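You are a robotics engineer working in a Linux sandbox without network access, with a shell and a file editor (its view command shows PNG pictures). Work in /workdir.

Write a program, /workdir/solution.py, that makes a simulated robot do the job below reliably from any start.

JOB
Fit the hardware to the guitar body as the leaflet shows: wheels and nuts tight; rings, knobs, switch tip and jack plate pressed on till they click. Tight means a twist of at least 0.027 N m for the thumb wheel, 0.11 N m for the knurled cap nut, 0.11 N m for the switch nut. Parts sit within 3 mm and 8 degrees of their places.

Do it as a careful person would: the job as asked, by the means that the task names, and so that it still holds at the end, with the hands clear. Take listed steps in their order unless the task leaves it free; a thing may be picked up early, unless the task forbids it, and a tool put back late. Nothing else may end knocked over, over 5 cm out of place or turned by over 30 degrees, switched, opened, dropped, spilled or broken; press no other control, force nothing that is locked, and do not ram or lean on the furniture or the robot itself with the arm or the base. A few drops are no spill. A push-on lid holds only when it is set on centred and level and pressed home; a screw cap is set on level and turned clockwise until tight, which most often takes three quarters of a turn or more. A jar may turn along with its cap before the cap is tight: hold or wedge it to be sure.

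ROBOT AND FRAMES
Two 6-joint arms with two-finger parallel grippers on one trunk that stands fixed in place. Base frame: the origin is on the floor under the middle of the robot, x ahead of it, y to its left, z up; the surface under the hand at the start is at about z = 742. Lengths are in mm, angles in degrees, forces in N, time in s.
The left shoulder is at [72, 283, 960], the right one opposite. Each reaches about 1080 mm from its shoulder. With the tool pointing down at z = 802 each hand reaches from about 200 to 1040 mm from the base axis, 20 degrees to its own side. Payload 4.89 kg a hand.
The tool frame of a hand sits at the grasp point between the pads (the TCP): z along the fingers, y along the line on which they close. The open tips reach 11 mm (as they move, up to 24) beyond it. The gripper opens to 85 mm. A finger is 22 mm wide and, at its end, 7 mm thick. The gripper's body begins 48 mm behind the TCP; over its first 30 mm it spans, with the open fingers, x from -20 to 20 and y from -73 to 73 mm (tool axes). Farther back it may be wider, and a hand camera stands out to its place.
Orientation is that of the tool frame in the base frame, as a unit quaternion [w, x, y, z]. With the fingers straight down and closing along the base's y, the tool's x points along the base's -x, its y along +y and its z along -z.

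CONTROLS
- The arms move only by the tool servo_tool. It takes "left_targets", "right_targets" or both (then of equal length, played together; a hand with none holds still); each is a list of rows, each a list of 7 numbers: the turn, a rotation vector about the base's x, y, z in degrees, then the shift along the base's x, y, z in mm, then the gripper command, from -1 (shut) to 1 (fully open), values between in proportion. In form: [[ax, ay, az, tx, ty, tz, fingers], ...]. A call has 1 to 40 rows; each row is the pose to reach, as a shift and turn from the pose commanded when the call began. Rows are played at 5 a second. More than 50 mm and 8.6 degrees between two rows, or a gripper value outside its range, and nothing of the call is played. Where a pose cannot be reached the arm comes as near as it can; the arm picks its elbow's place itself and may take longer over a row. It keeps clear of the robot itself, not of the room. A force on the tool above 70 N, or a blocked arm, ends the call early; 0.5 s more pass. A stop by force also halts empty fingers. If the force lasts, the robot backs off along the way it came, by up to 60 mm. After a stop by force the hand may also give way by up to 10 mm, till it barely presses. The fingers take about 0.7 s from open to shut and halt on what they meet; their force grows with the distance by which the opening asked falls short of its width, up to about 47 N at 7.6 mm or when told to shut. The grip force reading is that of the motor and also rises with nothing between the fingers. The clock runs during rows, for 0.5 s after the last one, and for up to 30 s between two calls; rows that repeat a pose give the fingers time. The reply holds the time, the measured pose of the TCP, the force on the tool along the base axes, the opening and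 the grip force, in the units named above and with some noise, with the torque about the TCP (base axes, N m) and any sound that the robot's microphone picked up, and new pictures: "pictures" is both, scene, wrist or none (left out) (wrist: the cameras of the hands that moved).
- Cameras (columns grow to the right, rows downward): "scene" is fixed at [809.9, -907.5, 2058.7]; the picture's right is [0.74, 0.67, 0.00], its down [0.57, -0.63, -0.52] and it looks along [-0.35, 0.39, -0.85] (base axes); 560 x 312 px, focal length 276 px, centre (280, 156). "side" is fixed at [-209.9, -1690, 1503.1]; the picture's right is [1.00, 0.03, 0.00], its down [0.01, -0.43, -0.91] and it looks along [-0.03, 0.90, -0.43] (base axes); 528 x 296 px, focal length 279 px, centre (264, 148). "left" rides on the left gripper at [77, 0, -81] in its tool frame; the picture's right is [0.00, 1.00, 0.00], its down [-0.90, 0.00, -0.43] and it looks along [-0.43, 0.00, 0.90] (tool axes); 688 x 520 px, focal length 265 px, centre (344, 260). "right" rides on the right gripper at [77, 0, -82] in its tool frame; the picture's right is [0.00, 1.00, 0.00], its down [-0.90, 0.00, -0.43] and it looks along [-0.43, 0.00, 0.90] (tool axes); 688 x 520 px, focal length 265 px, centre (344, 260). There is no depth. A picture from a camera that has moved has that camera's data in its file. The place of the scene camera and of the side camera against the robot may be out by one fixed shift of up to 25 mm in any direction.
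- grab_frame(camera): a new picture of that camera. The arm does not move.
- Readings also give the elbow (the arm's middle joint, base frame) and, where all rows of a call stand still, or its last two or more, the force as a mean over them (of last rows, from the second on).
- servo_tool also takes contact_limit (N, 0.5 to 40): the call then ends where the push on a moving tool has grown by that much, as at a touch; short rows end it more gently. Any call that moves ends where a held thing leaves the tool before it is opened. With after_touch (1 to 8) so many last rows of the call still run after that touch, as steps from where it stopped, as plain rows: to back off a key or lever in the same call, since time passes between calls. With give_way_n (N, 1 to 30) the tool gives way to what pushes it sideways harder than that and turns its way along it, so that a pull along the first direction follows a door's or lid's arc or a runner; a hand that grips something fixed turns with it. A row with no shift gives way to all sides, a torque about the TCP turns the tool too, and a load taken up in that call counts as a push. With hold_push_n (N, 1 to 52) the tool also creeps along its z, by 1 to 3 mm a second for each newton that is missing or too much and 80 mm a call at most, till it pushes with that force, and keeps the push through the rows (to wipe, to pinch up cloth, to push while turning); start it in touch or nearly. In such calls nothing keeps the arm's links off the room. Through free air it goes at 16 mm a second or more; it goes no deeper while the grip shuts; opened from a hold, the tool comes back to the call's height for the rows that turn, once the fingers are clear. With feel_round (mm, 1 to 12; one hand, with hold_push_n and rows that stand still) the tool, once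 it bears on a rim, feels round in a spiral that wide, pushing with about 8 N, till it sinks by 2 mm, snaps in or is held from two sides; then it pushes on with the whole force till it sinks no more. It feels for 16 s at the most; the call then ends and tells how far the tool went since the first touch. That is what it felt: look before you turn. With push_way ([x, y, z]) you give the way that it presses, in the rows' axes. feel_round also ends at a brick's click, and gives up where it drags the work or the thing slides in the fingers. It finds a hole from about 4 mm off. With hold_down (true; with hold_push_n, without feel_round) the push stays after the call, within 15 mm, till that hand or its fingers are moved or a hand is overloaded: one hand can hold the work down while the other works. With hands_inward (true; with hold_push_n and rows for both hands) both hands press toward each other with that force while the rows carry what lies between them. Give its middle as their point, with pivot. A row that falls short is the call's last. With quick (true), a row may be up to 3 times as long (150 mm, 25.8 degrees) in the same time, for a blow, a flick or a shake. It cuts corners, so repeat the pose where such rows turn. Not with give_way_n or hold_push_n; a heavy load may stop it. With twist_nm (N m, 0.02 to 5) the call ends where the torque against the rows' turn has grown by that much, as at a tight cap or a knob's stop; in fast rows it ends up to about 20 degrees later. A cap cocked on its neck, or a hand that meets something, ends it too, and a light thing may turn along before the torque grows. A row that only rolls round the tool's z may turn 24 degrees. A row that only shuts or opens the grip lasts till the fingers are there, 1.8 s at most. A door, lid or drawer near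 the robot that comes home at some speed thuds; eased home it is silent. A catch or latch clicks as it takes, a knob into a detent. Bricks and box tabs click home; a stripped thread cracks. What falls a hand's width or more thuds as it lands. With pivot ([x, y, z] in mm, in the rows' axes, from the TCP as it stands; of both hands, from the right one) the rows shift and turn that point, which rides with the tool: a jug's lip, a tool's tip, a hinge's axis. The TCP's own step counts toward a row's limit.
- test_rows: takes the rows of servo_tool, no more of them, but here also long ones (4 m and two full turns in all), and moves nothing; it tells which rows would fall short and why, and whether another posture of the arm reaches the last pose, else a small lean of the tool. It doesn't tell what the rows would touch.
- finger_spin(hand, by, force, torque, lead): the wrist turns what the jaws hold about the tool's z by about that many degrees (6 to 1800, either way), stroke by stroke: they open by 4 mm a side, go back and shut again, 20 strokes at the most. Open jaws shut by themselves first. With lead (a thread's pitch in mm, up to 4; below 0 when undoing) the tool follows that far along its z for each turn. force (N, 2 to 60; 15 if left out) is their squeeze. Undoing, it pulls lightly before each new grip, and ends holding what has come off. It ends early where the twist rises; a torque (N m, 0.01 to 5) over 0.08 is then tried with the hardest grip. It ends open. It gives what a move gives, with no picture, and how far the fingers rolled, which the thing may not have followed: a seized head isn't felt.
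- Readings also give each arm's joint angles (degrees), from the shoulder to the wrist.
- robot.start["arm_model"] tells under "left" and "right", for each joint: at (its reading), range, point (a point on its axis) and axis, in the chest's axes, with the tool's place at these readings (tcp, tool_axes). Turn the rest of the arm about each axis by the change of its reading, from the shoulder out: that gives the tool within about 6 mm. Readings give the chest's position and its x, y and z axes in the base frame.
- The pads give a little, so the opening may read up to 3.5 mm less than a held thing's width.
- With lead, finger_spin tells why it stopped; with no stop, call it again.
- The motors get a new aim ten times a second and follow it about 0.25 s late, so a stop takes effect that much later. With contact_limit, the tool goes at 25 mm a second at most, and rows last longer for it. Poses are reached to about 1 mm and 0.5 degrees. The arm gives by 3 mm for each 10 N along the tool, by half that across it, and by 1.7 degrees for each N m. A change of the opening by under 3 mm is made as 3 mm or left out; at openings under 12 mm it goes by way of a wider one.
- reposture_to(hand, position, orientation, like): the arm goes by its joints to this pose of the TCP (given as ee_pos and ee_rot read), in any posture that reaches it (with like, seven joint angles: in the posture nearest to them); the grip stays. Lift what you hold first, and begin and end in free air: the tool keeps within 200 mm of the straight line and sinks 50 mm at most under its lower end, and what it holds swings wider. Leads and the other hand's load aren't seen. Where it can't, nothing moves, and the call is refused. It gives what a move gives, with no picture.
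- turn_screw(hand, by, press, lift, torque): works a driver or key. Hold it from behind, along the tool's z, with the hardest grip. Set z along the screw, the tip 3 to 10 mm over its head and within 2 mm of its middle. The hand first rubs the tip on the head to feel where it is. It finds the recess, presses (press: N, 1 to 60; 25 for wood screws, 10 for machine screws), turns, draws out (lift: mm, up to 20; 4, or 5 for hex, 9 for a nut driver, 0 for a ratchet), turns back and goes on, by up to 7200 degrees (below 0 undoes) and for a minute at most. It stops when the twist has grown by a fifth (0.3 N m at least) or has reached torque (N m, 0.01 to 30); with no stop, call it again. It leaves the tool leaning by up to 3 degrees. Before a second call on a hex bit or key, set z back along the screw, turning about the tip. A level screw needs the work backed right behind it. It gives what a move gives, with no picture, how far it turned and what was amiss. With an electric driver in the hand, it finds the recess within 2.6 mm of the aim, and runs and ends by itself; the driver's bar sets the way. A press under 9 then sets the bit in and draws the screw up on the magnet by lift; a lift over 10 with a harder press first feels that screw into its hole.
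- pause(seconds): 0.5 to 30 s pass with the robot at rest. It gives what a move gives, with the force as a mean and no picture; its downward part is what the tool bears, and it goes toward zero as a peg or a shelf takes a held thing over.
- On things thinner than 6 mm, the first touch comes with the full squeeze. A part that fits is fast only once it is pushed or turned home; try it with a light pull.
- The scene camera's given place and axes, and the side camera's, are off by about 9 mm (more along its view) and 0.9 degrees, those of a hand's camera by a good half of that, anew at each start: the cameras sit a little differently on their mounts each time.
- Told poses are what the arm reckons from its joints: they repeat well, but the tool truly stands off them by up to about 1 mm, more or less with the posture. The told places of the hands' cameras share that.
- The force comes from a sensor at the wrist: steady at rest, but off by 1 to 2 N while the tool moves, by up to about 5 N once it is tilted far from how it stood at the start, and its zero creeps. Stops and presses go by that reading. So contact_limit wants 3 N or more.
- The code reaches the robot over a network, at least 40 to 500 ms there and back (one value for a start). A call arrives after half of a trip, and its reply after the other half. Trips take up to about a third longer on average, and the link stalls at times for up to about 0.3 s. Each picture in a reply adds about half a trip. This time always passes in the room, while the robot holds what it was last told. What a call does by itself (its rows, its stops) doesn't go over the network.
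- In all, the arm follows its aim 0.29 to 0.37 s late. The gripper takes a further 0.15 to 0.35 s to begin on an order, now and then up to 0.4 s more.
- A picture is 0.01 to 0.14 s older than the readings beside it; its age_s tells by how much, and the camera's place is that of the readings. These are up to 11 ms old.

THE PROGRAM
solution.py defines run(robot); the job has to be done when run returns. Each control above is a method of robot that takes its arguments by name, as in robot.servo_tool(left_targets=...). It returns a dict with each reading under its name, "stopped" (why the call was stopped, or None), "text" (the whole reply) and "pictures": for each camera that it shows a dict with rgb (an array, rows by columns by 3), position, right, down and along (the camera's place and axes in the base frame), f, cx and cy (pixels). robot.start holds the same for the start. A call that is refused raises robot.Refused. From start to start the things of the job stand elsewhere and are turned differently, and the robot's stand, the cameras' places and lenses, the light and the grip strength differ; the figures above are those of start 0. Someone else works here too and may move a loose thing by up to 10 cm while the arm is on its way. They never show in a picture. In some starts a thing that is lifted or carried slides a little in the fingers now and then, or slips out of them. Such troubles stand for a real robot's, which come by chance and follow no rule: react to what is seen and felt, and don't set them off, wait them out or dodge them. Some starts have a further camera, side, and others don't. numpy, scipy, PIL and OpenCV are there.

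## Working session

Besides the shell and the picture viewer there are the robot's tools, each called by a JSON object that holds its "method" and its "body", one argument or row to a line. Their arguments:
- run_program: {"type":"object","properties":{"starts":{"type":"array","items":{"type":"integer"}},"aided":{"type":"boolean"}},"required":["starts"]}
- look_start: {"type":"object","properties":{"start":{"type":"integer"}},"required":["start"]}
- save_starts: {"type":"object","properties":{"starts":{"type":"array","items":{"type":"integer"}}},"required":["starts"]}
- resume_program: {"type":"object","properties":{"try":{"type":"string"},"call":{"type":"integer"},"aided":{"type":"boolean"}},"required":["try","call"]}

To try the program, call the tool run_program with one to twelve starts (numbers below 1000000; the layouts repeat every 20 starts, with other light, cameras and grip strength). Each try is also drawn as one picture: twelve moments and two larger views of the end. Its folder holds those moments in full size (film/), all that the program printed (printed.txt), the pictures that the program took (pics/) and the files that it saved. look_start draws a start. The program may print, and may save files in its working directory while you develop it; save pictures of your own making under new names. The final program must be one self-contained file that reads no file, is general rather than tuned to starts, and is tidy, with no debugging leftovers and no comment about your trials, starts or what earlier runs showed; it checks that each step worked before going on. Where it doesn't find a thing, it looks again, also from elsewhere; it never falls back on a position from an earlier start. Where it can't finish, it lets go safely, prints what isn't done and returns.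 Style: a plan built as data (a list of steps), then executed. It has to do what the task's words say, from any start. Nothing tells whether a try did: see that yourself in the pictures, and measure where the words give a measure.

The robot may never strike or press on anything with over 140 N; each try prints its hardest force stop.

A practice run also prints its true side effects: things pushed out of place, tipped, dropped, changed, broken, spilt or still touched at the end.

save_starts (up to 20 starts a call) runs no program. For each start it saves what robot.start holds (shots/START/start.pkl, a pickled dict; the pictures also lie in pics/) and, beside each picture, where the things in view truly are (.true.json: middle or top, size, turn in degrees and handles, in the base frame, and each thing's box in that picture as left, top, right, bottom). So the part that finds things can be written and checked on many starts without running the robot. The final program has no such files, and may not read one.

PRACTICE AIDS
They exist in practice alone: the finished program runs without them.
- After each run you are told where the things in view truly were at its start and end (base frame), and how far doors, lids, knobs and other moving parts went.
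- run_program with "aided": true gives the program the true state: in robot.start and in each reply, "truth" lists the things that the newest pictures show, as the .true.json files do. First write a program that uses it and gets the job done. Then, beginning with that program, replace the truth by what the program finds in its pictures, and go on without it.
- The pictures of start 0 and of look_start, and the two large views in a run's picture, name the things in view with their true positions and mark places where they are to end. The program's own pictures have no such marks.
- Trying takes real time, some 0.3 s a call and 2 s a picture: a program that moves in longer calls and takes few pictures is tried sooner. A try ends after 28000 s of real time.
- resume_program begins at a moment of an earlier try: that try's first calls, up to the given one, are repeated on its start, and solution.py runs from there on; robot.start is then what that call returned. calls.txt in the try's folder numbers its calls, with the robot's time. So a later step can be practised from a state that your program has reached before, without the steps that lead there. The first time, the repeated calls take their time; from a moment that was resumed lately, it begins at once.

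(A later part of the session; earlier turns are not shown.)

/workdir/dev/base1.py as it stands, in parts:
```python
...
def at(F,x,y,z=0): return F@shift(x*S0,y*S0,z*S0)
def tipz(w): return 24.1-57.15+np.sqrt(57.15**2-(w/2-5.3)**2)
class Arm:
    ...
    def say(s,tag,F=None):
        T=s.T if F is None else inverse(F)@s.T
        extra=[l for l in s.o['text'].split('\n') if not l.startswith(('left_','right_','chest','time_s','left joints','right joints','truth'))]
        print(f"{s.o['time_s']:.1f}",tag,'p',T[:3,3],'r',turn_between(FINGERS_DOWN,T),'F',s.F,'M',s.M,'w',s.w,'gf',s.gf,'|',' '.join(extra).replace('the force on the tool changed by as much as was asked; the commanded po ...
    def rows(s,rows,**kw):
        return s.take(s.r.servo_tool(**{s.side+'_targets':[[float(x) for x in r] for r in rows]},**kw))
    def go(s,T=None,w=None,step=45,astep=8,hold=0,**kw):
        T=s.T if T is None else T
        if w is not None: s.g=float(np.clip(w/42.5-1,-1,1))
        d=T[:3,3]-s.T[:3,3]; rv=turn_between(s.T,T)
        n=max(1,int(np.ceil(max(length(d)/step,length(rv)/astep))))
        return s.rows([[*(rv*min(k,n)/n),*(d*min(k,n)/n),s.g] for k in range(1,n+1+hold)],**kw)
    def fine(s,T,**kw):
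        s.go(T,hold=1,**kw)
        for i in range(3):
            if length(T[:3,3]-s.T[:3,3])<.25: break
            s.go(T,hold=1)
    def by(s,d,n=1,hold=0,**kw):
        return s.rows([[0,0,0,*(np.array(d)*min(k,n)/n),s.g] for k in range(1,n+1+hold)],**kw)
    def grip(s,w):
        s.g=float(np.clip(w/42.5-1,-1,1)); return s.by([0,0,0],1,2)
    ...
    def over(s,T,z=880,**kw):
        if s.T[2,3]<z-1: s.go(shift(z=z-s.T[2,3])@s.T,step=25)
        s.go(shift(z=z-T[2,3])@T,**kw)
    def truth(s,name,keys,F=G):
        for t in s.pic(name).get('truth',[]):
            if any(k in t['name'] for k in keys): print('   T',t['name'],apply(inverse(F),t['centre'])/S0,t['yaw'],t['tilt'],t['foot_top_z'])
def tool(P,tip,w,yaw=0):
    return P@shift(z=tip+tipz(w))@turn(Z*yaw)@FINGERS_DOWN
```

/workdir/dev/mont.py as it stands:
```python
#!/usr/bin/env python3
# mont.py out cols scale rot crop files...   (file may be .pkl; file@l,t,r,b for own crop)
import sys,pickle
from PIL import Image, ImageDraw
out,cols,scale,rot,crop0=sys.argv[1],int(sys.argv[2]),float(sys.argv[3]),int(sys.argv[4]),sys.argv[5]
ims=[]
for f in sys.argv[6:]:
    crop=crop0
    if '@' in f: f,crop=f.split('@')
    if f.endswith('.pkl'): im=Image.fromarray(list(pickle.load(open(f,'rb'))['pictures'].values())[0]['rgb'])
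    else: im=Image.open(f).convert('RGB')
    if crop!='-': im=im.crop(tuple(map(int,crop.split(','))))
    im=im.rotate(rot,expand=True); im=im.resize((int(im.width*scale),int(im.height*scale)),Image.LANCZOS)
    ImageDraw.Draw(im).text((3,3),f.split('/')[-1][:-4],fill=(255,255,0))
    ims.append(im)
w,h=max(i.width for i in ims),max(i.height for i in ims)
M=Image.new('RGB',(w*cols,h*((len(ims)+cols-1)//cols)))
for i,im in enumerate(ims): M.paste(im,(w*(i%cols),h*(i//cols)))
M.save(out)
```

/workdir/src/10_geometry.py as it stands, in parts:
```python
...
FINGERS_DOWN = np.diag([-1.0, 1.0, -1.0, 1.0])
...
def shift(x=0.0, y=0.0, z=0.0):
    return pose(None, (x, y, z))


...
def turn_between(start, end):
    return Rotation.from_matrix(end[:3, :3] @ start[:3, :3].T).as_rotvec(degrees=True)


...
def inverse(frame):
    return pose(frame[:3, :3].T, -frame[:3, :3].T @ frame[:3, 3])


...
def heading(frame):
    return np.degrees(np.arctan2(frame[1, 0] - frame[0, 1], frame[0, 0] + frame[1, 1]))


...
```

```bash
cd /workdir; head -n -22 runs/007_start0/printed.txt | sed 's/  */ /g' | cut -c1-260 | grep -v "over p"; grep spin runs/007_start0/printed.txt | tail -1 | cut -d'|' -f2; cd runs/007_start0; ../../dev/mont.py /tmp/a.png 3 0.85 0 - tail_done.pkl wheel_done.pkl bridge_over.pkl bridge_done.pkl jack_over.pkl knob_done.pkl
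```

```text
(0, 0, 0) [0. 0. 0.] [0. 0. 0.]
(0.3, 0, 0) [0. 0. 0.] [0. 0. 0.]
(0.3, 0, 0) [0. 0. 0.1] [0. 0. 0.]
(0.3, 0, 0) [ 1.7 -0.1 -0.1] [0. 0. 0.]
(-0.3, 0, 0) [0. 0. 0.] [0. 0. 0.]
(-0.3, 0, 0) [-1.1 0.1 -0.2] [0. 0. 0.]
(-0.3, 0, 0) [0. 0. 0.] [0. 0. 0.]
(0, 0.3, 0) [0. 0. 0.] [0. 0. 0.]
(0, 0.3, 0) [0. 0. 0.] [0. 0. 0.]
(0, -0.3, 0) [0. 0. 0.] [0. 0. 0.]
(0, -0.3, 0) [0. 0. 0.] [0. 0. 0.]
(0, 0, -5) [ 0.1 -0.2 -5.3] [0. 0. 0.]
(0, 0, -5) [ 0. 0.1 -5. ] [0. 0. 0.]
(0, 0, 5) [0. 0.2 5.3] [0. 0. 0.]
(0, 0, 5) [ 0. -0.1 4.9] [0. 0. 0.]
197.7 tail shut p [-0.1 -0.79 0.33] r [ 0. 0. -89.77] F [-0.5 0.4 0. ] M [-0.07 -0.04 0.02] w 17.2 gf 46.8 | 
212.2 down p [ 0.18 0.26 14.09] r [-0.11 0.12 -0.11] F [-0.2 -0.3 -1.1] M [-0.07 -0.14 0.05] w 17.2 gf 46.5 | stopped in row 9 (left hand): TOUCH
 T tailpiece [ -0.24 137.09 9.95] 93.0 0 [800.0, 813.0]
228.8 wheel shut p [-0.89 -0.03 -0.49] r [0. 0.11 0.09] F [-0.5 0.1 -0.1] M [-0.02 -0.06 0.01] w 16.4 gf 46.4 | 
242.8 down p [-0.7 -0.34 15.36] r [0.35 0.22 0.12] F [-0.9 0. 0.1] M [ 0.01 -0.03 0. ] w 16.4 gf 47.0 | stopped in row 8 (right hand): TOUCH
264.0 spin p [-0.29 -0.17 13.66] r [-0.01 -0.24 49.84] F [-1.4 0.9 -0.2] M [ 0.03 0.05 -0.01] w 3.6 gf 43.7 | fingers rolled: 130.0 strokes: 2 stopped: the grip shut on nothing
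{'stopped': 'the grip shut on nothing', 'time_s': 264.0, 'fingers rolled': 130.0, 'strokes': 2, 'pictures': {}}
286.9 spin p [-0.77 0.16 16.06] r [ 0.11 -0.35 32.7 ] F [-0.2 -0.2 0.3] M [ 0.03 -0.02 0. ] w 0.0 gf 37.5 | fingers rolled: 13.0 strokes: 2 stopped: the grip shut on nothing
 T thumb wheel [-37.13 94.73 4.77] 59.0 0 [799.0, 804.0]
 T thumb wheel [36.62 95.35 6.84] 143.0 0 [801.0, 806.0]
305.2 bridge shut p [-0.3 0.49 -0.35] r [ -0.13 -0.12 -89.93] F [-1.1 0.3 0.2] M [-0.06 -0.15 0.02] w 11.6 gf 46.4 | 
321.2 down p [0.37 0.3 2.6 ] r [-0.23 0.12 0.35] F [-0.7 0.4 0.1] M [-0.04 -0.11 0.02] w 0.0 gf 33.6 | 
 T guitar bridge [-27.03 207.28 -36.68] -108.0 90 [756.0, 767.0]
336.3 black shut p [0.77 0.37 0.79] r [ 0.47 0.2 90.05] F [-0.3 0.6 -0.7] M [-0.06 -0.06 -0.02] w 17.2 gf 46.6 | 
354.8 down p [ -0.19 -0.81 -14.51] r [ 0.23 -0.12 0.23] F [-0.5 0.4 0.2] M [-0.05 -0.1 0.01] w 17.2 gf 46.7 | stopped in row 21 (left hand): TOUCH
 T black pickup [ -0.17 -12.42 -2.49] -86.0 0 [781.0, 807.0]
370.2 white shut p [-0.56 -0.17 0.19] r [ -0. -0. -90.03] F [-0.7 0.8 -0.4] M [-0.08 -0.1 0.02] w 17.2 gf 46.7 | 
387.1 down p [ 0.6 -0.65 -15.31] r [ 0.34 -0.13 -0.23] F [-0.2 0.6 0.5] M [-0.1 -0.07 0.04] w 17.2 gf 46.7 | stopped in row 22 (left hand): TOUCH
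 T white pickup [ -0.4 -66.4 -2.49] 93.0 0 [781.0, 807.0]
399.0 ring shut p [ 0.12 -0.2 0.19] r [ 0.26 0.12 -90.02] F [-0.2 0.6 -0.6] M [-0.08 -0.04 0.02] w 28.8 gf 46.8 | 
415.0 down p [ 0.56 -0.05 1.85] r [0.24 0.34 0.12] F [0.1 0.4 0.6] M [-0.05 0. 0.01] w 28.8 gf 47.1 | stopped in row 14 (left hand): TOUCH
417.1 push 10 p [ 0.85 -0.27 1.65] r [0. 0.11 0. ] F [-1.1 0.3 9.4] M [-0.07 -0.06 0.02] w 28.8 gf 46.7 | 
419.2 push 20 p [ 0.33 -0.44 0.25] r [0. 0.11 0. ] F [-5.1 2.3 19.5] M [0. 0.1 0.03] w 28.8 gf 46.7 | heard: snap
421.2 push 30 p [ 0.33 -0.54 0.25] r [0.12 0.11 0. ] F [-8.2 5.8 29.3] M [0.04 0.16 0.02] w 28.8 gf 46.6 | 
423.4 push 45 p [ 0.33 -0.54 -0.05] r [ 0.11 -0.12 -0.11] F [-14.9 17.2 48.9] M [-0.28 0.14 -0.05] w 28.8 gf 46.6 | 
 T narrow pickup ring [135.07 376.84 -32.54] 4.0 0 [762.0, 767.0]
 T narrow pickup ring [ -0.11 -11.39 2.69] 94.0 0 [796.0, 801.0]
441.7 cap shut p [ 0.12 -0.01 0.87] r [ 0. 0.11 -0.03] F [-0.1 -0.4 0.2] M [0.06 0. 0.01] w 14.8 gf 46.8 | 
456.7 down p [-0.13 0.33 17.23] r [-0.11 0. 0. ] F [-1.1 -0.5 0.1] M [ 0.03 -0.09 -0.01] w 14.8 gf 46.7 | stopped in row 5 (right hand): TOUCH
521.0 spin p [-0.35 -0.06 14.03] r [ -0.95 0.72 -119.69] F [ 0.4 -0.3 -0.4] M [ 0.05 0.06 -0.01] w 22.8 gf 0.1 | fingers rolled: 1020.0 strokes: 7
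 T knurled cap nut [-41.74 137.59 20.31] -26.0 0 [809.0, 824.0]
 T knurled cap nut [ -60.21 -310.83 -27.36] -86.0 0 [762.0, 777.0]
532.8 jack shut p [ 0.59 0.9 -0.34] r [ -0.28 0. -90.17] F [ 0. -0.6 0.5] M [ 0.1 0.01 -0.01] w 0.0 gf 34.0 | 
549.7 down p [ 0.4 0.22 -11.94] r [-0.11 0. -0.11] F [ 0.6 -0.2 0.7] M [0.04 0.09 0. ] w 0.0 gf 35.1 | stopped in row 19 (right hand): TOUCH
551.8 push 10 p [ 0.4 0.22 -11.94] r [ 0. 0. -0.11] F [-1.8 -2.6 10.1] M [0.06 0.17 0.02] w 0.0 gf 37.1 | 
553.9 push 20 p [ 0.4 0.22 -11.94] r [ 0. 0. -0.11] F [-4.2 -4.4 20.5] M [-0.02 0.25 -0.01] w 0.0 gf 37.0 | 
556.0 push 30 p [ 0.41 0.32 -11.94] r [ 0. 0. -0.11] F [-6.1 -5.7 28.5] M [-0.11 0.31 0. ] w 0.0 gf 36.3 | 
558.1 push 45 p [ 0.41 0.32 -11.94] r [ 0. 0. -0.11] F [-9.6 -9.1 44.8] M [-0.15 0.46 0. ] w 0.0 gf 36.4 | 
 T jack plate [ 213.69 -364.16 -47.05] 33.0 0 [742.0, 760.0]
575.2 washer shut p [ 0.58 -0.22 -0.44] r [ 0. 0. -0.26] F [ 0.2 -0.3 -0.2] M [0.04 0.05 0. ] w 32.8 gf 46.5 | 
 fingers rolled: 1040.0 strokes: 7
```

View /tmp/a.png

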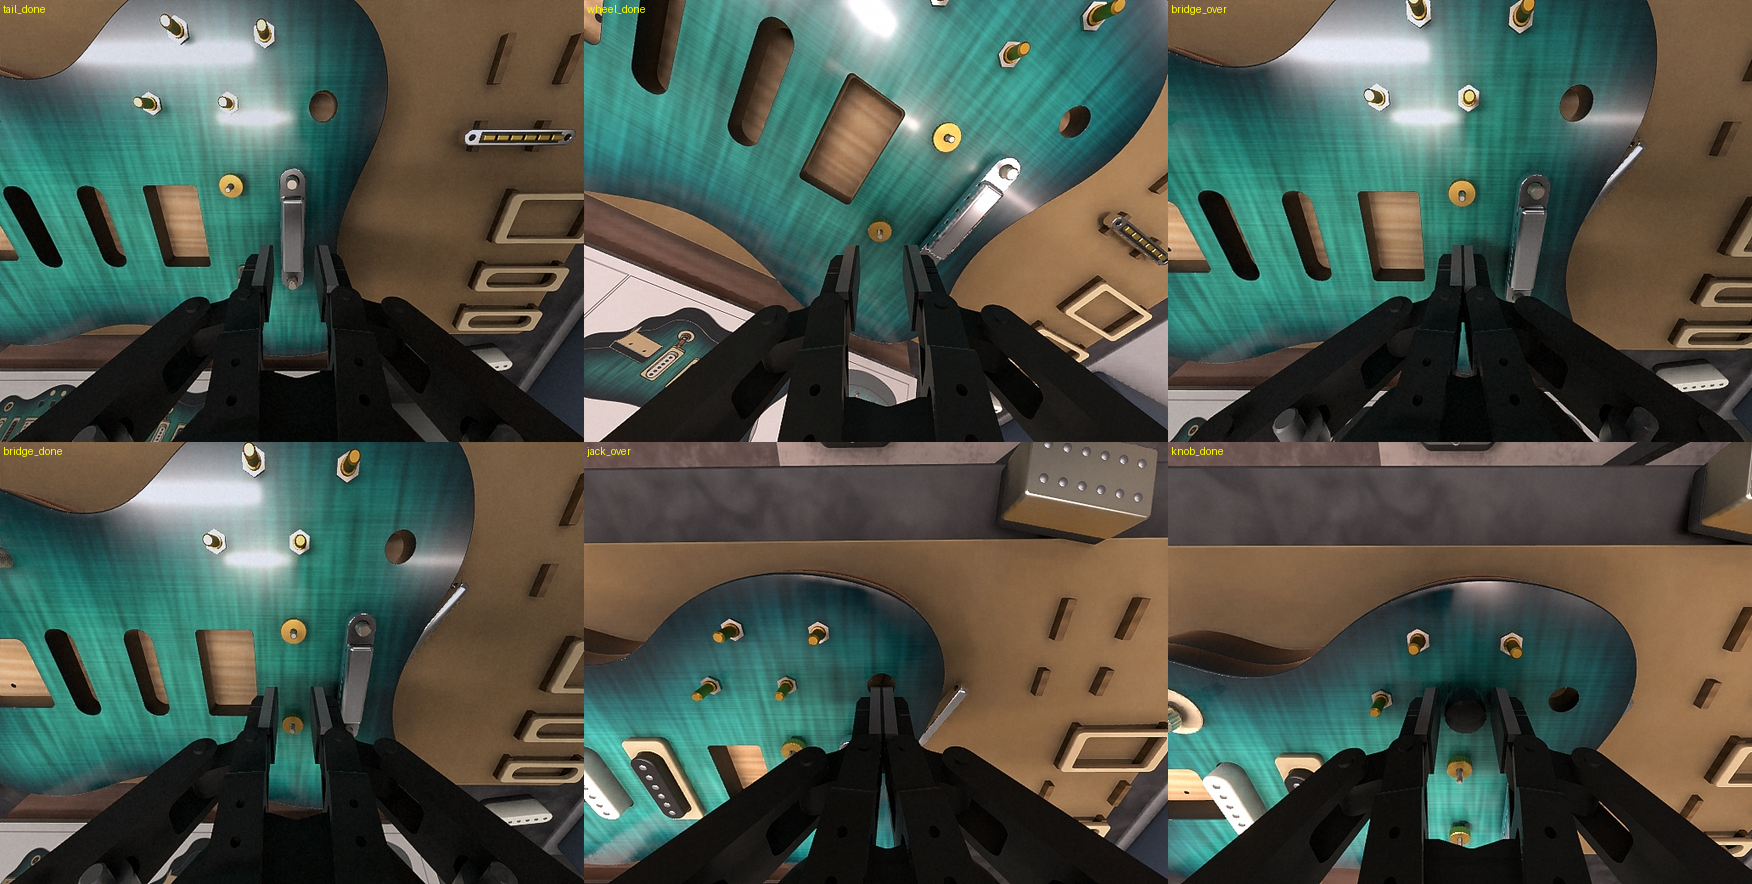

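```bash
cd /workdir
cat > dev/e6.py <<'E'
def run(robot):
    print('wall',time.time()%10000)
    R=Arm(robot,'right'); rng=np.random.default_rng(0)
    T0=shift(600,-150,950)@FINGERS_DOWN
    R.go(T0,hold=2)
    c=np.zeros(3)
    def mv(path,**kw):
        nonlocal c
        R.rows([[0,0,0,*(np.array(p)-c),1] for p in path],**kw); c=np.array(path[-1],float)
        return np.r_[R.T[:3,3]-T0[:3,3]-c,turn_between(T0,R.T)]
    print('creep x'); print(np.array([mv([[k*.25,0,0]])[0] for k in [*range(16),*range(16,-1,-1)]]))
    print('creep y'); print(np.array([mv([[0,k*.25,0]])[1] for k in [*range(16),*range(16,-1,-1)]]))
    for name,path in [('step z5',lambda p:[p+5*Z]*3+[p]*2),('step z20',lambda p:[p+20*Z]*3+[p]*2),('ramp z 1mm',lambda p:[p+8*Z]*2+[p+k*Z for k in range(8,-1,-1)]),('ramp z 3mm',lambda p:[p+9*Z]*2+[p+k*Z for k in range(9,-1,-3)]),('step x4',lambda p:[p+4*X]*3+[p]*2),('long hold',lambda p:[p+5*Z]*3+[p]*15)]:
        E=np.array([mv(path(rng.uniform(-15,15,3))) for i in range(10)])
        print(name,'mean',E.mean(0),'std',E.std(0))
    p=np.array([3,4,5.]); print('same target',np.array([mv([p+5*Z]*3+[p]*2)[:2] for i in range(8)]).T)
    print('wall',time.time()%10000)
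E
cat src/10_geometry.py dev/base1.py dev/e6.py > solution.py
```

```text
(no output)
```

{"method": "run_program", "body": {
  "starts": [0,1,2],
  "aided": true
}}

```text
start 0: the program ran to its end; ended at 244 s after 135 calls; force stops 0; side effects: none; picture: runs/008_start0/film.png
truly, at the start (base frame, mm): white pickup middle [871.0, 343.0, 755.0], turned 14.0 degrees; black pickup middle [569.0, 362.0, 769.0], turned -46.0 degrees; wide silver pickup middle [482.0, 201.0, 762.0], turned -6.0 degrees; guitar bridge middle [602.0, 256.0, 768.0], turned 4.0 degrees; tailpiece middle [552.0, 253.0, 769.0], turned 4.0 degrees; switch washer middle [587.0, -412.0, 763.0], turned -86.0 degrees; narrow pickup ring middle [792.0, 328.0, 765.0], turned 4.0 degrees; narrow pickup ring middle [734.0, 325.0, 765.0], turned 4.0 degrees; wide pickup ring middle [668.0, 321.0, 765.0], turned 4.0 degrees; thumb wheel middle [579.0, -287.0, 765.0], turned -86.0 degrees; knurled cap nut middle [641.0, -283.0, 770.0], turned -86.0 degrees; thumb wheel middle [583.0, -350.0, 765.0], turned -86.0 degrees; knurled cap nut middle [645.0, -346.0, 770.0], turned -86.0 degrees; black knob middle [704.0, -279.0, 770.0], turned -86.0 degrees; black knob middle [708.0, -342.0, 770.0], turned -86.0 degrees; cream knob middle [767.0, -275.0, 770.0], turned -86.0 degrees
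truly, at the end (base frame, mm): white pickup middle [871.0, 343.0, 755.0], turned 14.0 degrees; black pickup middle [569.0, 362.0, 769.0], turned -46.0 degrees; wide silver pickup middle [482.0, 201.0, 762.0], turned -6.0 degrees; guitar bridge middle [602.0, 256.0, 768.0], turned 4.0 degrees; tailpiece middle [552.0, 253.0, 769.0], turned 4.0 degrees; switch washer middle [587.0, -412.0, 763.0], turned -86.0 degrees; narrow pickup ring middle [792.0, 328.0, 765.0], turned 4.0 degrees; narrow pickup ring middle [734.0, 325.0, 765.0], turned 4.0 degrees; wide pickup ring middle [668.0, 321.0, 765.0], turned 4.0 degrees; thumb wheel middle [579.0, -287.0, 765.0], turned -86.0 degrees; knurled cap nut middle [641.0, -283.0, 770.0], turned -86.0 degrees; thumb wheel middle [583.0, -350.0, 765.0], turned -86.0 degrees; knurled cap nut middle [645.0, -346.0, 770.0], turned -86.0 degrees; black knob middle [704.0, -279.0, 770.0], turned -86.0 degrees; black knob middle [708.0, -342.0, 770.0], turned -86.0 degrees; cream knob middle [771.0, -338.0, 770.0], turned -86.0 degrees
wall 8124.400724172592
creep x
[-0.3  -0.55 -0.8  -0.35 -0.6  -0.05 -0.2  -0.45 -0.7  -0.95 -1.2  -0.65 -0.9  -1.15 -1.4  -1.65 -0.8  -0.55 -0.3  -0.05 -0.6  -0.85 -0.4  -0.15  0.1   0.35
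 -0.4  -0.05  0.2   0.45  0.7  -0.25  0.1 ]
creep y
[ 0.   -0.25 -0.5  -0.75 -0.3   0.05 -0.2  -0.45 -0.7  -0.95 -0.3  -0.65 -0.2  -0.45 -0.7  -0.95 -1.2  -0.95 -0.7  -0.45 -0.2   0.05  0.3  -0.25  0.   -0.35
 -0.1   0.15  0.4   0.65 -0.1  -0.35 -0.1 ]
step z5 mean [-0.11  0.02  0.03  0.    0.    0.  ] std [0.21 0.25 0.19 0.   0.   0.  ]
step z20 mean [-0.22  0.13  0.08  0.    0.    0.  ] std [0.18 0.17 0.28 0.   0.   0.  ]
ramp z 1mm mean [-0.03  0.14  0.23  0.    0.    0.  ] std [0.28 0.29 0.16 0.   0.   0.  ]
ramp z 3mm mean [-0.2   0.16  0.16  0.    0.    0.  ] std [0.18 0.21 0.19 0.   0.   0.  ]
step x4 mean [-0.22  0.24  0.04  0.    0.    0.  ] std [0.33 0.12 0.18 0.   0.   0.  ]
long hold mean [-0.36  0.41  0.16  0.    0.    0.  ] std [0.27 0.18 0.21 0.   0.   0.  ]
same target [[-0.7 -0.7 -0.7 -0.6 -0.5 -0.4 -0.4 -0.4]
 [ 0.2  0.3  0.3  0.3  0.4  0.4  0.4  0.4]]
wall 8266.979642391205

start 1: the program ran to its end; ended at 260 s after 135 calls; force stops 0; side effects: none; picture: runs/008_start1/film.png
truly, at the start (base frame, mm): white pickup middle [858.0, 256.0, 757.0], turned -94.0 degrees; black pickup middle [857.0, 175.0, 749.0], turned 7.0 degrees; wide silver pickup middle [547.0, 279.0, 763.0], turned 167.0 degrees; guitar bridge middle [593.0, 186.0, 762.0], turned -6.0 degrees; tailpiece middle [542.0, 191.0, 762.0], turned -6.0 degrees; switch washer middle [466.0, -486.0, 757.0], turned -96.0 degrees; narrow pickup ring middle [797.0, 228.0, 759.0], turned -6.0 degrees; narrow pickup ring middle [738.0, 234.0, 759.0], turned -6.0 degrees; wide pickup ring middle [671.0, 241.0, 759.0], turned -6.0 degrees; thumb wheel middle [479.0, -358.0, 759.0], turned -96.0 degrees; knurled cap nut middle [543.0, -365.0, 763.0], turned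 -96.0 degrees; thumb wheel middle [473.0, -422.0, 759.0], turned -96.0 degrees; knurled cap nut middle [537.0, -428.0, 763.0], turned -96.0 degrees; black knob middle [607.0, -371.0, 764.0], turned -96.0 degrees; black knob middle [601.0, -435.0, 764.0], turned -96.0 degrees; cream knob middle [671.0, -378.0, 764.0], turned -96.0 degrees
truly, at the end (base frame, mm): white pickup middle [858.0, 256.0, 757.0], turned -94.0 degrees; black pickup middle [857.0, 175.0, 749.0], turned 7.0 degrees; wide silver pickup middle [547.0, 279.0, 763.0], turned 167.0 degrees; guitar bridge middle [593.0, 186.0, 762.0], turned -6.0 degrees; tailpiece middle [542.0, 191.0, 762.0], turned -6.0 degrees; narrow pickup ring middle [797.0, 228.0, 759.0], turned -6.0 degrees; narrow pickup ring middle [738.0, 234.0, 759.0], turned -6.0 degrees; wide pickup ring middle [671.0, 241.0, 759.0], turned -6.0 degrees; thumb wheel middle [479.0, -358.0, 759.0], turned -96.0 degrees; knurled cap nut middle [543.0, -365.0, 763.0], turned -96.0 degrees; thumb wheel middle [473.0, -422.0, 759.0], turned -96.0 degrees; knurled cap nut middle [537.0, -428.0, 763.0], turned -96.0 degrees; black knob middle [607.0, -371.0, 764.0], turned -96.0 degrees; black knob middle [601.0, -435.0, 764.0], turned -96.0 degrees; cream knob middle [671.0, -378.0, 764.0], turned -96.0 degrees; cream knob middle [664.0, -442.0, 764.0], turned -96.0 degrees
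wall 8140.732511520386
creep x
[-0.1  -0.35  0.2   0.05 -0.2  -0.45 -0.7  -0.95 -0.3  -0.65 -0.8  -0.55 -0.8  -0.35 -0.6  -0.85 -1.1  -0.85 -0.6  -0.35 -0.1  -0.65 -0.5  -0.25  0.    0.35
 -0.5  -0.35 -0.1   0.15  0.4   0.65 -0.1 ]
creep y
[ 0.2  -0.05 -0.3   0.55  0.3   0.05 -0.2  -0.45 -0.7   0.05 -0.2  -0.45 -0.7  -0.95  0.   -0.35 -0.6  -0.35 -0.1   0.15 -1.1  -0.75 -0.5  -0.25  0.   -0.55
 -0.3  -0.05  0.2   0.45  0.7  -0.35  0.  ]
step z5 mean [ 0.11  0.28 -0.09  0.    0.    0.  ] std [0.24 0.21 0.2  0.   0.   0.  ]
step z20 mean [ 0.03  0.3  -0.02  0.    0.    0.  ] std [0.29 0.33 0.28 0.   0.   0.  ]
ramp z 1mm mean [ 0.    0.18 -0.01  0.    0.    0.  ] std [0.19 0.23 0.28 0.   0.   0.  ]
ramp z 3mm mean [ 0.13  0.27 -0.04  0.    0.    0.  ] std [0.18 0.35 0.23 0.   0.   0.  ]
step x4 mean [-0.16  0.28 -0.12  0.    0.    0.  ] std [0.17 0.15 0.24 0.   0.   0.  ]
long hold mean [-0.09  0.5  -0.05  0.    0.    0.  ] std [0.22 0.22 0.32 0.   0.   0.  ]
same target [[ 0.  -0.1  0.  -0.1 -0.1  0.   0.   0.1]
 [ 0.6  0.6  0.7  0.6  0.6  0.7  0.7  0.6]]
wall 8293.912937164307

start 2: the program ran to its end; ended at 240 s after 135 calls; force stops 0; side effects: none; picture: runs/008_start2/film.png
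truly, at the start (base frame, mm): white pickup middle [586.0, 306.0, 761.0], turned -83.0 degrees; black pickup middle [474.0, 185.0, 748.0], turned 4.0 degrees; wide silver pickup middle [760.0, 182.0, 761.0], turned 66.0 degrees; guitar bridge middle [598.0, 202.0, 760.0], turned 1.0 degrees; tailpiece middle [550.0, 202.0, 761.0], turned 1.0 degrees; switch washer middle [553.0, -437.0, 756.0], turned -89.0 degrees; narrow pickup ring middle [783.0, 263.0, 757.0], turned 1.0 degrees; narrow pickup ring middle [728.0, 262.0, 757.0], turned 1.0 degrees; wide pickup ring middle [664.0, 262.0, 757.0], turned 1.0 degrees; thumb wheel middle [551.0, -316.0, 757.0], turned -89.0 degrees; knurled cap nut middle [611.0, -316.0, 762.0], turned -89.0 degrees; thumb wheel middle [552.0, -377.0, 757.0], turned -89.0 degrees; knurled cap nut middle [612.0, -376.0, 762.0], turned -89.0 degrees; black knob middle [671.0, -315.0, 763.0], turned -89.0 degrees; black knob middle [672.0, -375.0, 763.0], turned -89.0 degrees; cream knob middle [732.0, -314.0, 763.0], turned -89.0 degrees
truly, at the end (base frame, mm): white pickup middle [586.0, 306.0, 761.0], turned -83.0 degrees; black pickup middle [474.0, 185.0, 748.0], turned 4.0 degrees; wide silver pickup middle [760.0, 182.0, 761.0], turned 66.0 degrees; guitar bridge middle [598.0, 202.0, 760.0], turned 1.0 degrees; tailpiece middle [550.0, 202.0, 761.0], turned 1.0 degrees; switch washer middle [553.0, -437.0, 756.0], turned -89.0 degrees; narrow pickup ring middle [783.0, 263.0, 757.0], turned 1.0 degrees; narrow pickup ring middle [728.0, 262.0, 757.0], turned 1.0 degrees; wide pickup ring middle [664.0, 262.0, 757.0], turned 1.0 degrees; thumb wheel middle [551.0, -316.0, 757.0], turned -89.0 degrees; knurled cap nut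 middle [611.0, -316.0, 762.0], turned -89.0 degrees; thumb wheel middle [552.0, -377.0, 757.0], turned -89.0 degrees; knurled cap nut middle [612.0, -376.0, 762.0], turned -89.0 degrees; black knob middle [671.0, -315.0, 763.0], turned -89.0 degrees; black knob middle [672.0, -375.0, 763.0], turned -89.0 degrees; cream knob middle [732.0, -314.0, 763.0], turned -89.0 degrees
wall 8148.744323015213
creep x
[ 0.   -0.25 -0.5   0.15  0.   -0.25 -0.5  -0.75 -1.   -0.35 -0.6  -0.85 -1.1  -1.35 -0.7  -0.85 -1.1  -0.95 -0.7  -0.35 -0.2  -0.75 -0.5  -0.25  0.    0.25
 -0.5  -0.25  0.    0.25  0.5  -0.35 -0.1 ]
creep y
[-0.5  -0.75 -1.   -0.15 -0.4  -0.65 -0.9  -1.15 -0.6  -0.85 -1.1  -1.35 -1.6  -0.65 -0.9  -1.15 -1.4  -1.15 -0.9  -0.65 -0.4  -0.15 -0.9  -0.55 -0.3  -0.05
  0.2  -0.75 -0.4  -0.15  0.1   0.35 -0.4 ]
step z5 mean [-0.08 -0.1   0.11 -0.07  0.    0.  ] std [0.21 0.2  0.26 0.06 0.   0.  ]
step z20 mean [-0.12 -0.13  0.1  -0.07  0.    0.  ] std [0.16 0.25 0.21 0.06 0.   0.  ]
ramp z 1mm mean [ 0.14 -0.15  0.29 -0.05  0.    0.  ] std [0.16 0.2  0.16 0.06 0.   0.  ]
ramp z 3mm mean [-0.09  0.04  0.37 -0.07  0.    0.  ] std [0.22 0.19 0.22 0.06 0.   0.  ]
step x4 mean [-0.28 -0.06  0.32 -0.05  0.    0.  ] std [0.17 0.34 0.21 0.06 0.   0.  ]
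long hold mean [-0.26  0.22  0.25 -0.05  0.    0.  ] std [0.27 0.12 0.21 0.06 0.   0.  ]
same target [[0.2 0.2 0.2 0.2 0.2 0.1 0.1 0.1]
 [0.2 0.2 0.2 0.2 0.2 0.2 0.2 0.2]]
wall 8289.191089391708
```

```bash
cd /workdir
cat > dev/e7.py <<'E'
import os
def put(A,name,P,w,tip,Q,h0,h1,yaw=0,yaw2=0):
    A.over(tool(P,tip,w,yaw),w=w+16)
    A.go(tool(P,tip,w,yaw),hold=1); A.grip(0)
    A.by([0,0,20],4)
    A.over(tool(Q,0,w,0))
    A.over(tool(Q,0,w,yaw2))
    Q2=Q@shift(z=tip+tipz(w))
    A.fine(tool(Q,h0+tip+3,w,yaw2))
    n=int(h0-h1+7)
    A.by([0,0,-n],n,contact_limit=4); A.say(name+' down',Q2)
    A.by([0,0,0],6,hold_push_n=8); A.say('  push',Q2)
    if (inverse(Q2)@A.T)[2,3]>h0-1.5 and name!='cap':
        A.by([0,0,0],3,hold_push_n=8,feel_round=2); A.say('  feel',Q2)
    return Q2
def off(A,w):
    A.by([0,0,2],1,1); A.grip(w+7); A.by([0,0,25],3)
def roll(A,a,n,dz=0,hold=0,**kw):
    return A.rows([[0,0,-a*min(k,n)/n,0,0,dz*min(k,n)/n,A.g] for k in range(1,n+1+hold)],**kw)
def screw(A,Q2,w,pitch,key,seat):
    A.by([0,0,1.2],1,1)
    for i in range(9):
        t=time.time()
        z=(inverse(Q2)@A.T)[2,3]
        n=14 if z-seat>1.6*pitch else 36
        roll(A,320,n,-pitch*320/360,2,twist_nm=.05); A.say(f'stroke {time.time()-t:.0f}',Q2)
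        stop=A.o['stopped']
        A.grip(w+8); back=heading(inverse(Q2)@A.T@FINGERS_DOWN)-160
        roll(A,back,14,0,1); A.grip(0); A.say(f'  regrip {time.time()-t:.0f}',Q2)
        if stop: break
    A.truth('a',[key]); out=[]
    for i in range(40):
        roll(A,4,1,0,4); out.append(f"{heading(inverse(Q2)@A.T@FINGERS_DOWN):.0f}:{A.M[2]:.2f}")
        if 'heard' in A.o['text']: A.say('!',Q2)
        if i%8==7: print(*out); out=[]; A.truth('a',[key])
def run(robot):
    import sys; sys.stdout=open('log.txt','w')
    L=Arm(robot,'left'); R=Arm(robot,'right')
    k=int(os.getcwd().split('start')[-1])//20%3
    if k==1:
        R.go(shift(450,-400,950)@FINGERS_DOWN)
        put(L,'tail',at(B,-117.4,310,7),17,1,at(G,0,137),17.5,3.4,-90,0); off(L,17)
    L.over(shift(500,400,880)@FINGERS_DOWN)
    if k==0:
        Q2=put(R,'wheel',at(B,-125,-315,7),16,0,at(G,37,95),16,2,0,160); screw(R,Q2,16,.8,'wheel',2)
    if k==1:
        Q2=put(R,'cap',at(B,-60,-250,7),14,7,at(G,-41,137),17.5,9,0,160); screw(R,Q2,15,1.25,'cap nut',9.7)
    if k==2:
        put(R,'washer',at(B,-125,-380,7),32,-1.5,at(G,-79,-78),22,0); off(R,33)
        Q2=put(R,'nut',at(B,-60,-380,7),17.5,1.3,at(G,-79,-78),22,1.5,0,160); screw(R,Q2,18,1,'switch nut',1.55)
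    sys.stdout.flush()
E
cat src/10_geometry.py dev/base1.py dev/e7.py > solution.py
```

```text
(no output)
```

{"method": "run_program", "body": {
  "starts": [60,20,40],
  "aided": true
}}

```text
start 60: the program ran to its end; ended at 122 s after 67 calls; force stops 0; side effects: gt body is still touched; gt wheel is still touched; picture: runs/009_start60/film.png
truly, at the start (base frame, mm): white pickup middle [871.0, 344.0, 755.0], turned 14.0 degrees; black pickup middle [569.0, 362.0, 769.0], turned -46.0 degrees; wide silver pickup middle [482.0, 201.0, 762.0], turned -6.0 degrees; guitar bridge middle [602.0, 256.0, 768.0], turned 4.0 degrees; tailpiece middle [552.0, 253.0, 769.0], turned 4.0 degrees; switch washer middle [587.0, -412.0, 763.0], turned -86.0 degrees; narrow pickup ring middle [792.0, 329.0, 765.0], turned 4.0 degrees; narrow pickup ring middle [734.0, 325.0, 765.0], turned 4.0 degrees; wide pickup ring middle [667.0, 321.0, 765.0], turned 4.0 degrees; thumb wheel middle [579.0, -287.0, 765.0], turned -86.0 degrees; knurled cap nut middle [642.0, -283.0, 770.0], turned -86.0 degrees; thumb wheel middle [583.0, -350.0, 765.0], turned -86.0 degrees; knurled cap nut middle [645.0, -346.0, 770.0], turned -86.0 degrees; black knob middle [704.0, -279.0, 770.0], turned -86.0 degrees; black knob middle [708.0, -342.0, 770.0], turned -86.0 degrees; cream knob middle [767.0, -275.0, 770.0], turned -86.0 degrees
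truly, at the end (base frame, mm): white pickup middle [871.0, 344.0, 755.0], turned 14.0 degrees; black pickup middle [569.0, 362.0, 769.0], turned -46.0 degrees; wide silver pickup middle [482.0, 201.0, 762.0], turned -6.0 degrees; guitar bridge middle [602.0, 256.0, 768.0], turned 4.0 degrees; tailpiece middle [552.0, 253.0, 769.0], turned 4.0 degrees; narrow pickup ring middle [792.0, 329.0, 765.0], turned 4.0 degrees; narrow pickup ring middle [734.0, 325.0, 765.0], turned 4.0 degrees; wide pickup ring middle [667.0, 321.0, 765.0], turned 4.0 degrees; thumb wheel middle [714.0, 50.0, 802.0], turned 150.0 degrees; black knob middle [704.0, -279.0, 770.0], turned -86.0 degrees; cream knob middle [767.0, -275.0, 770.0], turned -86.0 degrees; cream knob middle [771.0, -338.0, 770.0], turned -86.0 degrees; jack plate middle [881.0, -329.0, 751.0], turned 55.0 degrees; guitar body middle [684.0, -44.0, 787.0], turned -86.0 degrees; large work board middle [684.0, -39.0, 757.0], turned -86.0 degrees; folded red t-shirt middle [414.0, 577.0, 771.0], turned -85.0 degrees

start 20: the program ran to its end; ended at 221 s after 99 calls; force stops 0; side effects: gt lock is still touched; picture: runs/009_start20/film.png
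truly, at the start (base frame, mm): white pickup middle [871.0, 343.0, 755.0], turned 14.0 degrees; black pickup middle [569.0, 362.0, 769.0], turned -46.0 degrees; wide silver pickup middle [482.0, 201.0, 762.0], turned -6.0 degrees; guitar bridge middle [602.0, 256.0, 768.0], turned 4.0 degrees; tailpiece middle [552.0, 253.0, 769.0], turned 4.0 degrees; switch washer middle [587.0, -412.0, 763.0], turned -86.0 degrees; narrow pickup ring middle [792.0, 328.0, 765.0], turned 4.0 degrees; narrow pickup ring middle [734.0, 325.0, 765.0], turned 4.0 degrees; wide pickup ring middle [668.0, 321.0, 765.0], turned 4.0 degrees; thumb wheel middle [579.0, -287.0, 765.0], turned -86.0 degrees; knurled cap nut middle [641.0, -283.0, 770.0], turned -86.0 degrees; thumb wheel middle [583.0, -350.0, 765.0], turned -86.0 degrees; knurled cap nut middle [645.0, -346.0, 770.0], turned -86.0 degrees; black knob middle [704.0, -279.0, 770.0], turned -86.0 degrees; black knob middle [708.0, -342.0, 770.0], turned -86.0 degrees; cream knob middle [767.0, -275.0, 770.0], turned -86.0 degrees
truly, at the end (base frame, mm): white pickup middle [871.0, 343.0, 755.0], turned 14.0 degrees; black pickup middle [569.0, 362.0, 769.0], turned -46.0 degrees; wide silver pickup middle [482.0, 201.0, 762.0], turned -6.0 degrees; guitar bridge middle [602.0, 256.0, 768.0], turned 4.0 degrees; tailpiece middle [677.0, 84.0, 806.0], turned 94.0 degrees; narrow pickup ring middle [792.0, 328.0, 765.0], turned 4.0 degrees; narrow pickup ring middle [734.0, 325.0, 765.0], turned 4.0 degrees; wide pickup ring middle [667.0, 321.0, 765.0], turned 4.0 degrees; knurled cap nut middle [637.0, 81.0, 815.0], turned 1.0 degrees; jack plate middle [881.0, -329.0, 751.0], turned 55.0 degrees; guitar body middle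 [686.0, -48.0, 787.0], turned -86.0 degrees; large work board middle [684.0, -39.0, 757.0], turned -86.0 degrees; folded red t-shirt middle [414.0, 576.0, 771.0], turned -85.0 degrees; folded red t-shirt middle [431.0, 583.0, 751.0], turned -88.0 degrees; body hardware leaflet middle [937.0, -23.0, 938.0], turned -86.0 degrees; red t-shirt middle [835.0, 629.0, 789.0], its own corners (two of the hem, then the upper outer ends) [[741.0, 615.0, 750.0], [844.0, 649.0, 747.0], [763.0, 495.0, 758.0], [762.0, 685.0, 747.0]], the middle of its top edge [947.0, 604.0, 750.0], 12% lying open

start 40: the program ran to its end; ended at 154 s after 82 calls; force stops 0; side effects: gt nut is still touched; picture: runs/009_start40/film.png
truly, at the start (base frame, mm): white pickup middle [871.0, 343.0, 755.0], turned 14.0 degrees; black pickup middle [569.0, 362.0, 769.0], turned -46.0 degrees; wide silver pickup middle [482.0, 201.0, 762.0], turned -6.0 degrees; guitar bridge middle [602.0, 256.0, 768.0], turned 4.0 degrees; tailpiece middle [552.0, 253.0, 769.0], turned 4.0 degrees; switch washer middle [587.0, -412.0, 763.0], turned -86.0 degrees; narrow pickup ring middle [792.0, 328.0, 765.0], turned 4.0 degrees; narrow pickup ring middle [734.0, 325.0, 765.0], turned 4.0 degrees; wide pickup ring middle [668.0, 321.0, 765.0], turned 4.0 degrees; thumb wheel middle [579.0, -287.0, 765.0], turned -86.0 degrees; knurled cap nut middle [641.0, -283.0, 770.0], turned -86.0 degrees; thumb wheel middle [583.0, -350.0, 765.0], turned -86.0 degrees; knurled cap nut middle [645.0, -346.0, 770.0], turned -86.0 degrees; black knob middle [704.0, -279.0, 770.0], turned -86.0 degrees; black knob middle [708.0, -342.0, 770.0], turned -86.0 degrees; cream knob middle [767.0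, -275.0, 770.0], turned -86.0 degrees
truly, at the end (base frame, mm): white pickup middle [871.0, 343.0, 755.0], turned 14.0 degrees; black pickup middle [569.0, 362.0, 769.0], turned -46.0 degrees; wide silver pickup middle [482.0, 201.0, 762.0], turned -6.0 degrees; guitar bridge middle [602.0, 256.0, 768.0], turned 4.0 degrees; tailpiece middle [552.0, 253.0, 769.0], turned 4.0 degrees; switch washer middle [612.0, -123.0, 797.0], turned -87.0 degrees; narrow pickup ring middle [792.0, 328.0, 765.0], turned 4.0 degrees; narrow pickup ring middle [734.0, 325.0, 765.0], turned 4.0 degrees; wide pickup ring middle [668.0, 321.0, 765.0], turned 4.0 degrees; thumb wheel middle [579.0, -287.0, 765.0], turned -86.0 degrees; knurled cap nut middle [641.0, -283.0, 770.0], turned -86.0 degrees; knurled cap nut middle [645.0, -346.0, 770.0], turned -86.0 degrees; black knob middle [704.0, -279.0, 770.0], turned -86.0 degrees; black knob middle [708.0, -342.0, 770.0], turned -86.0 degrees; cream knob middle [767.0, -275.0, 770.0], turned -86.0 degrees; cream knob middle [771.0, -338.0, 770.0], turned -86.0 degrees
```

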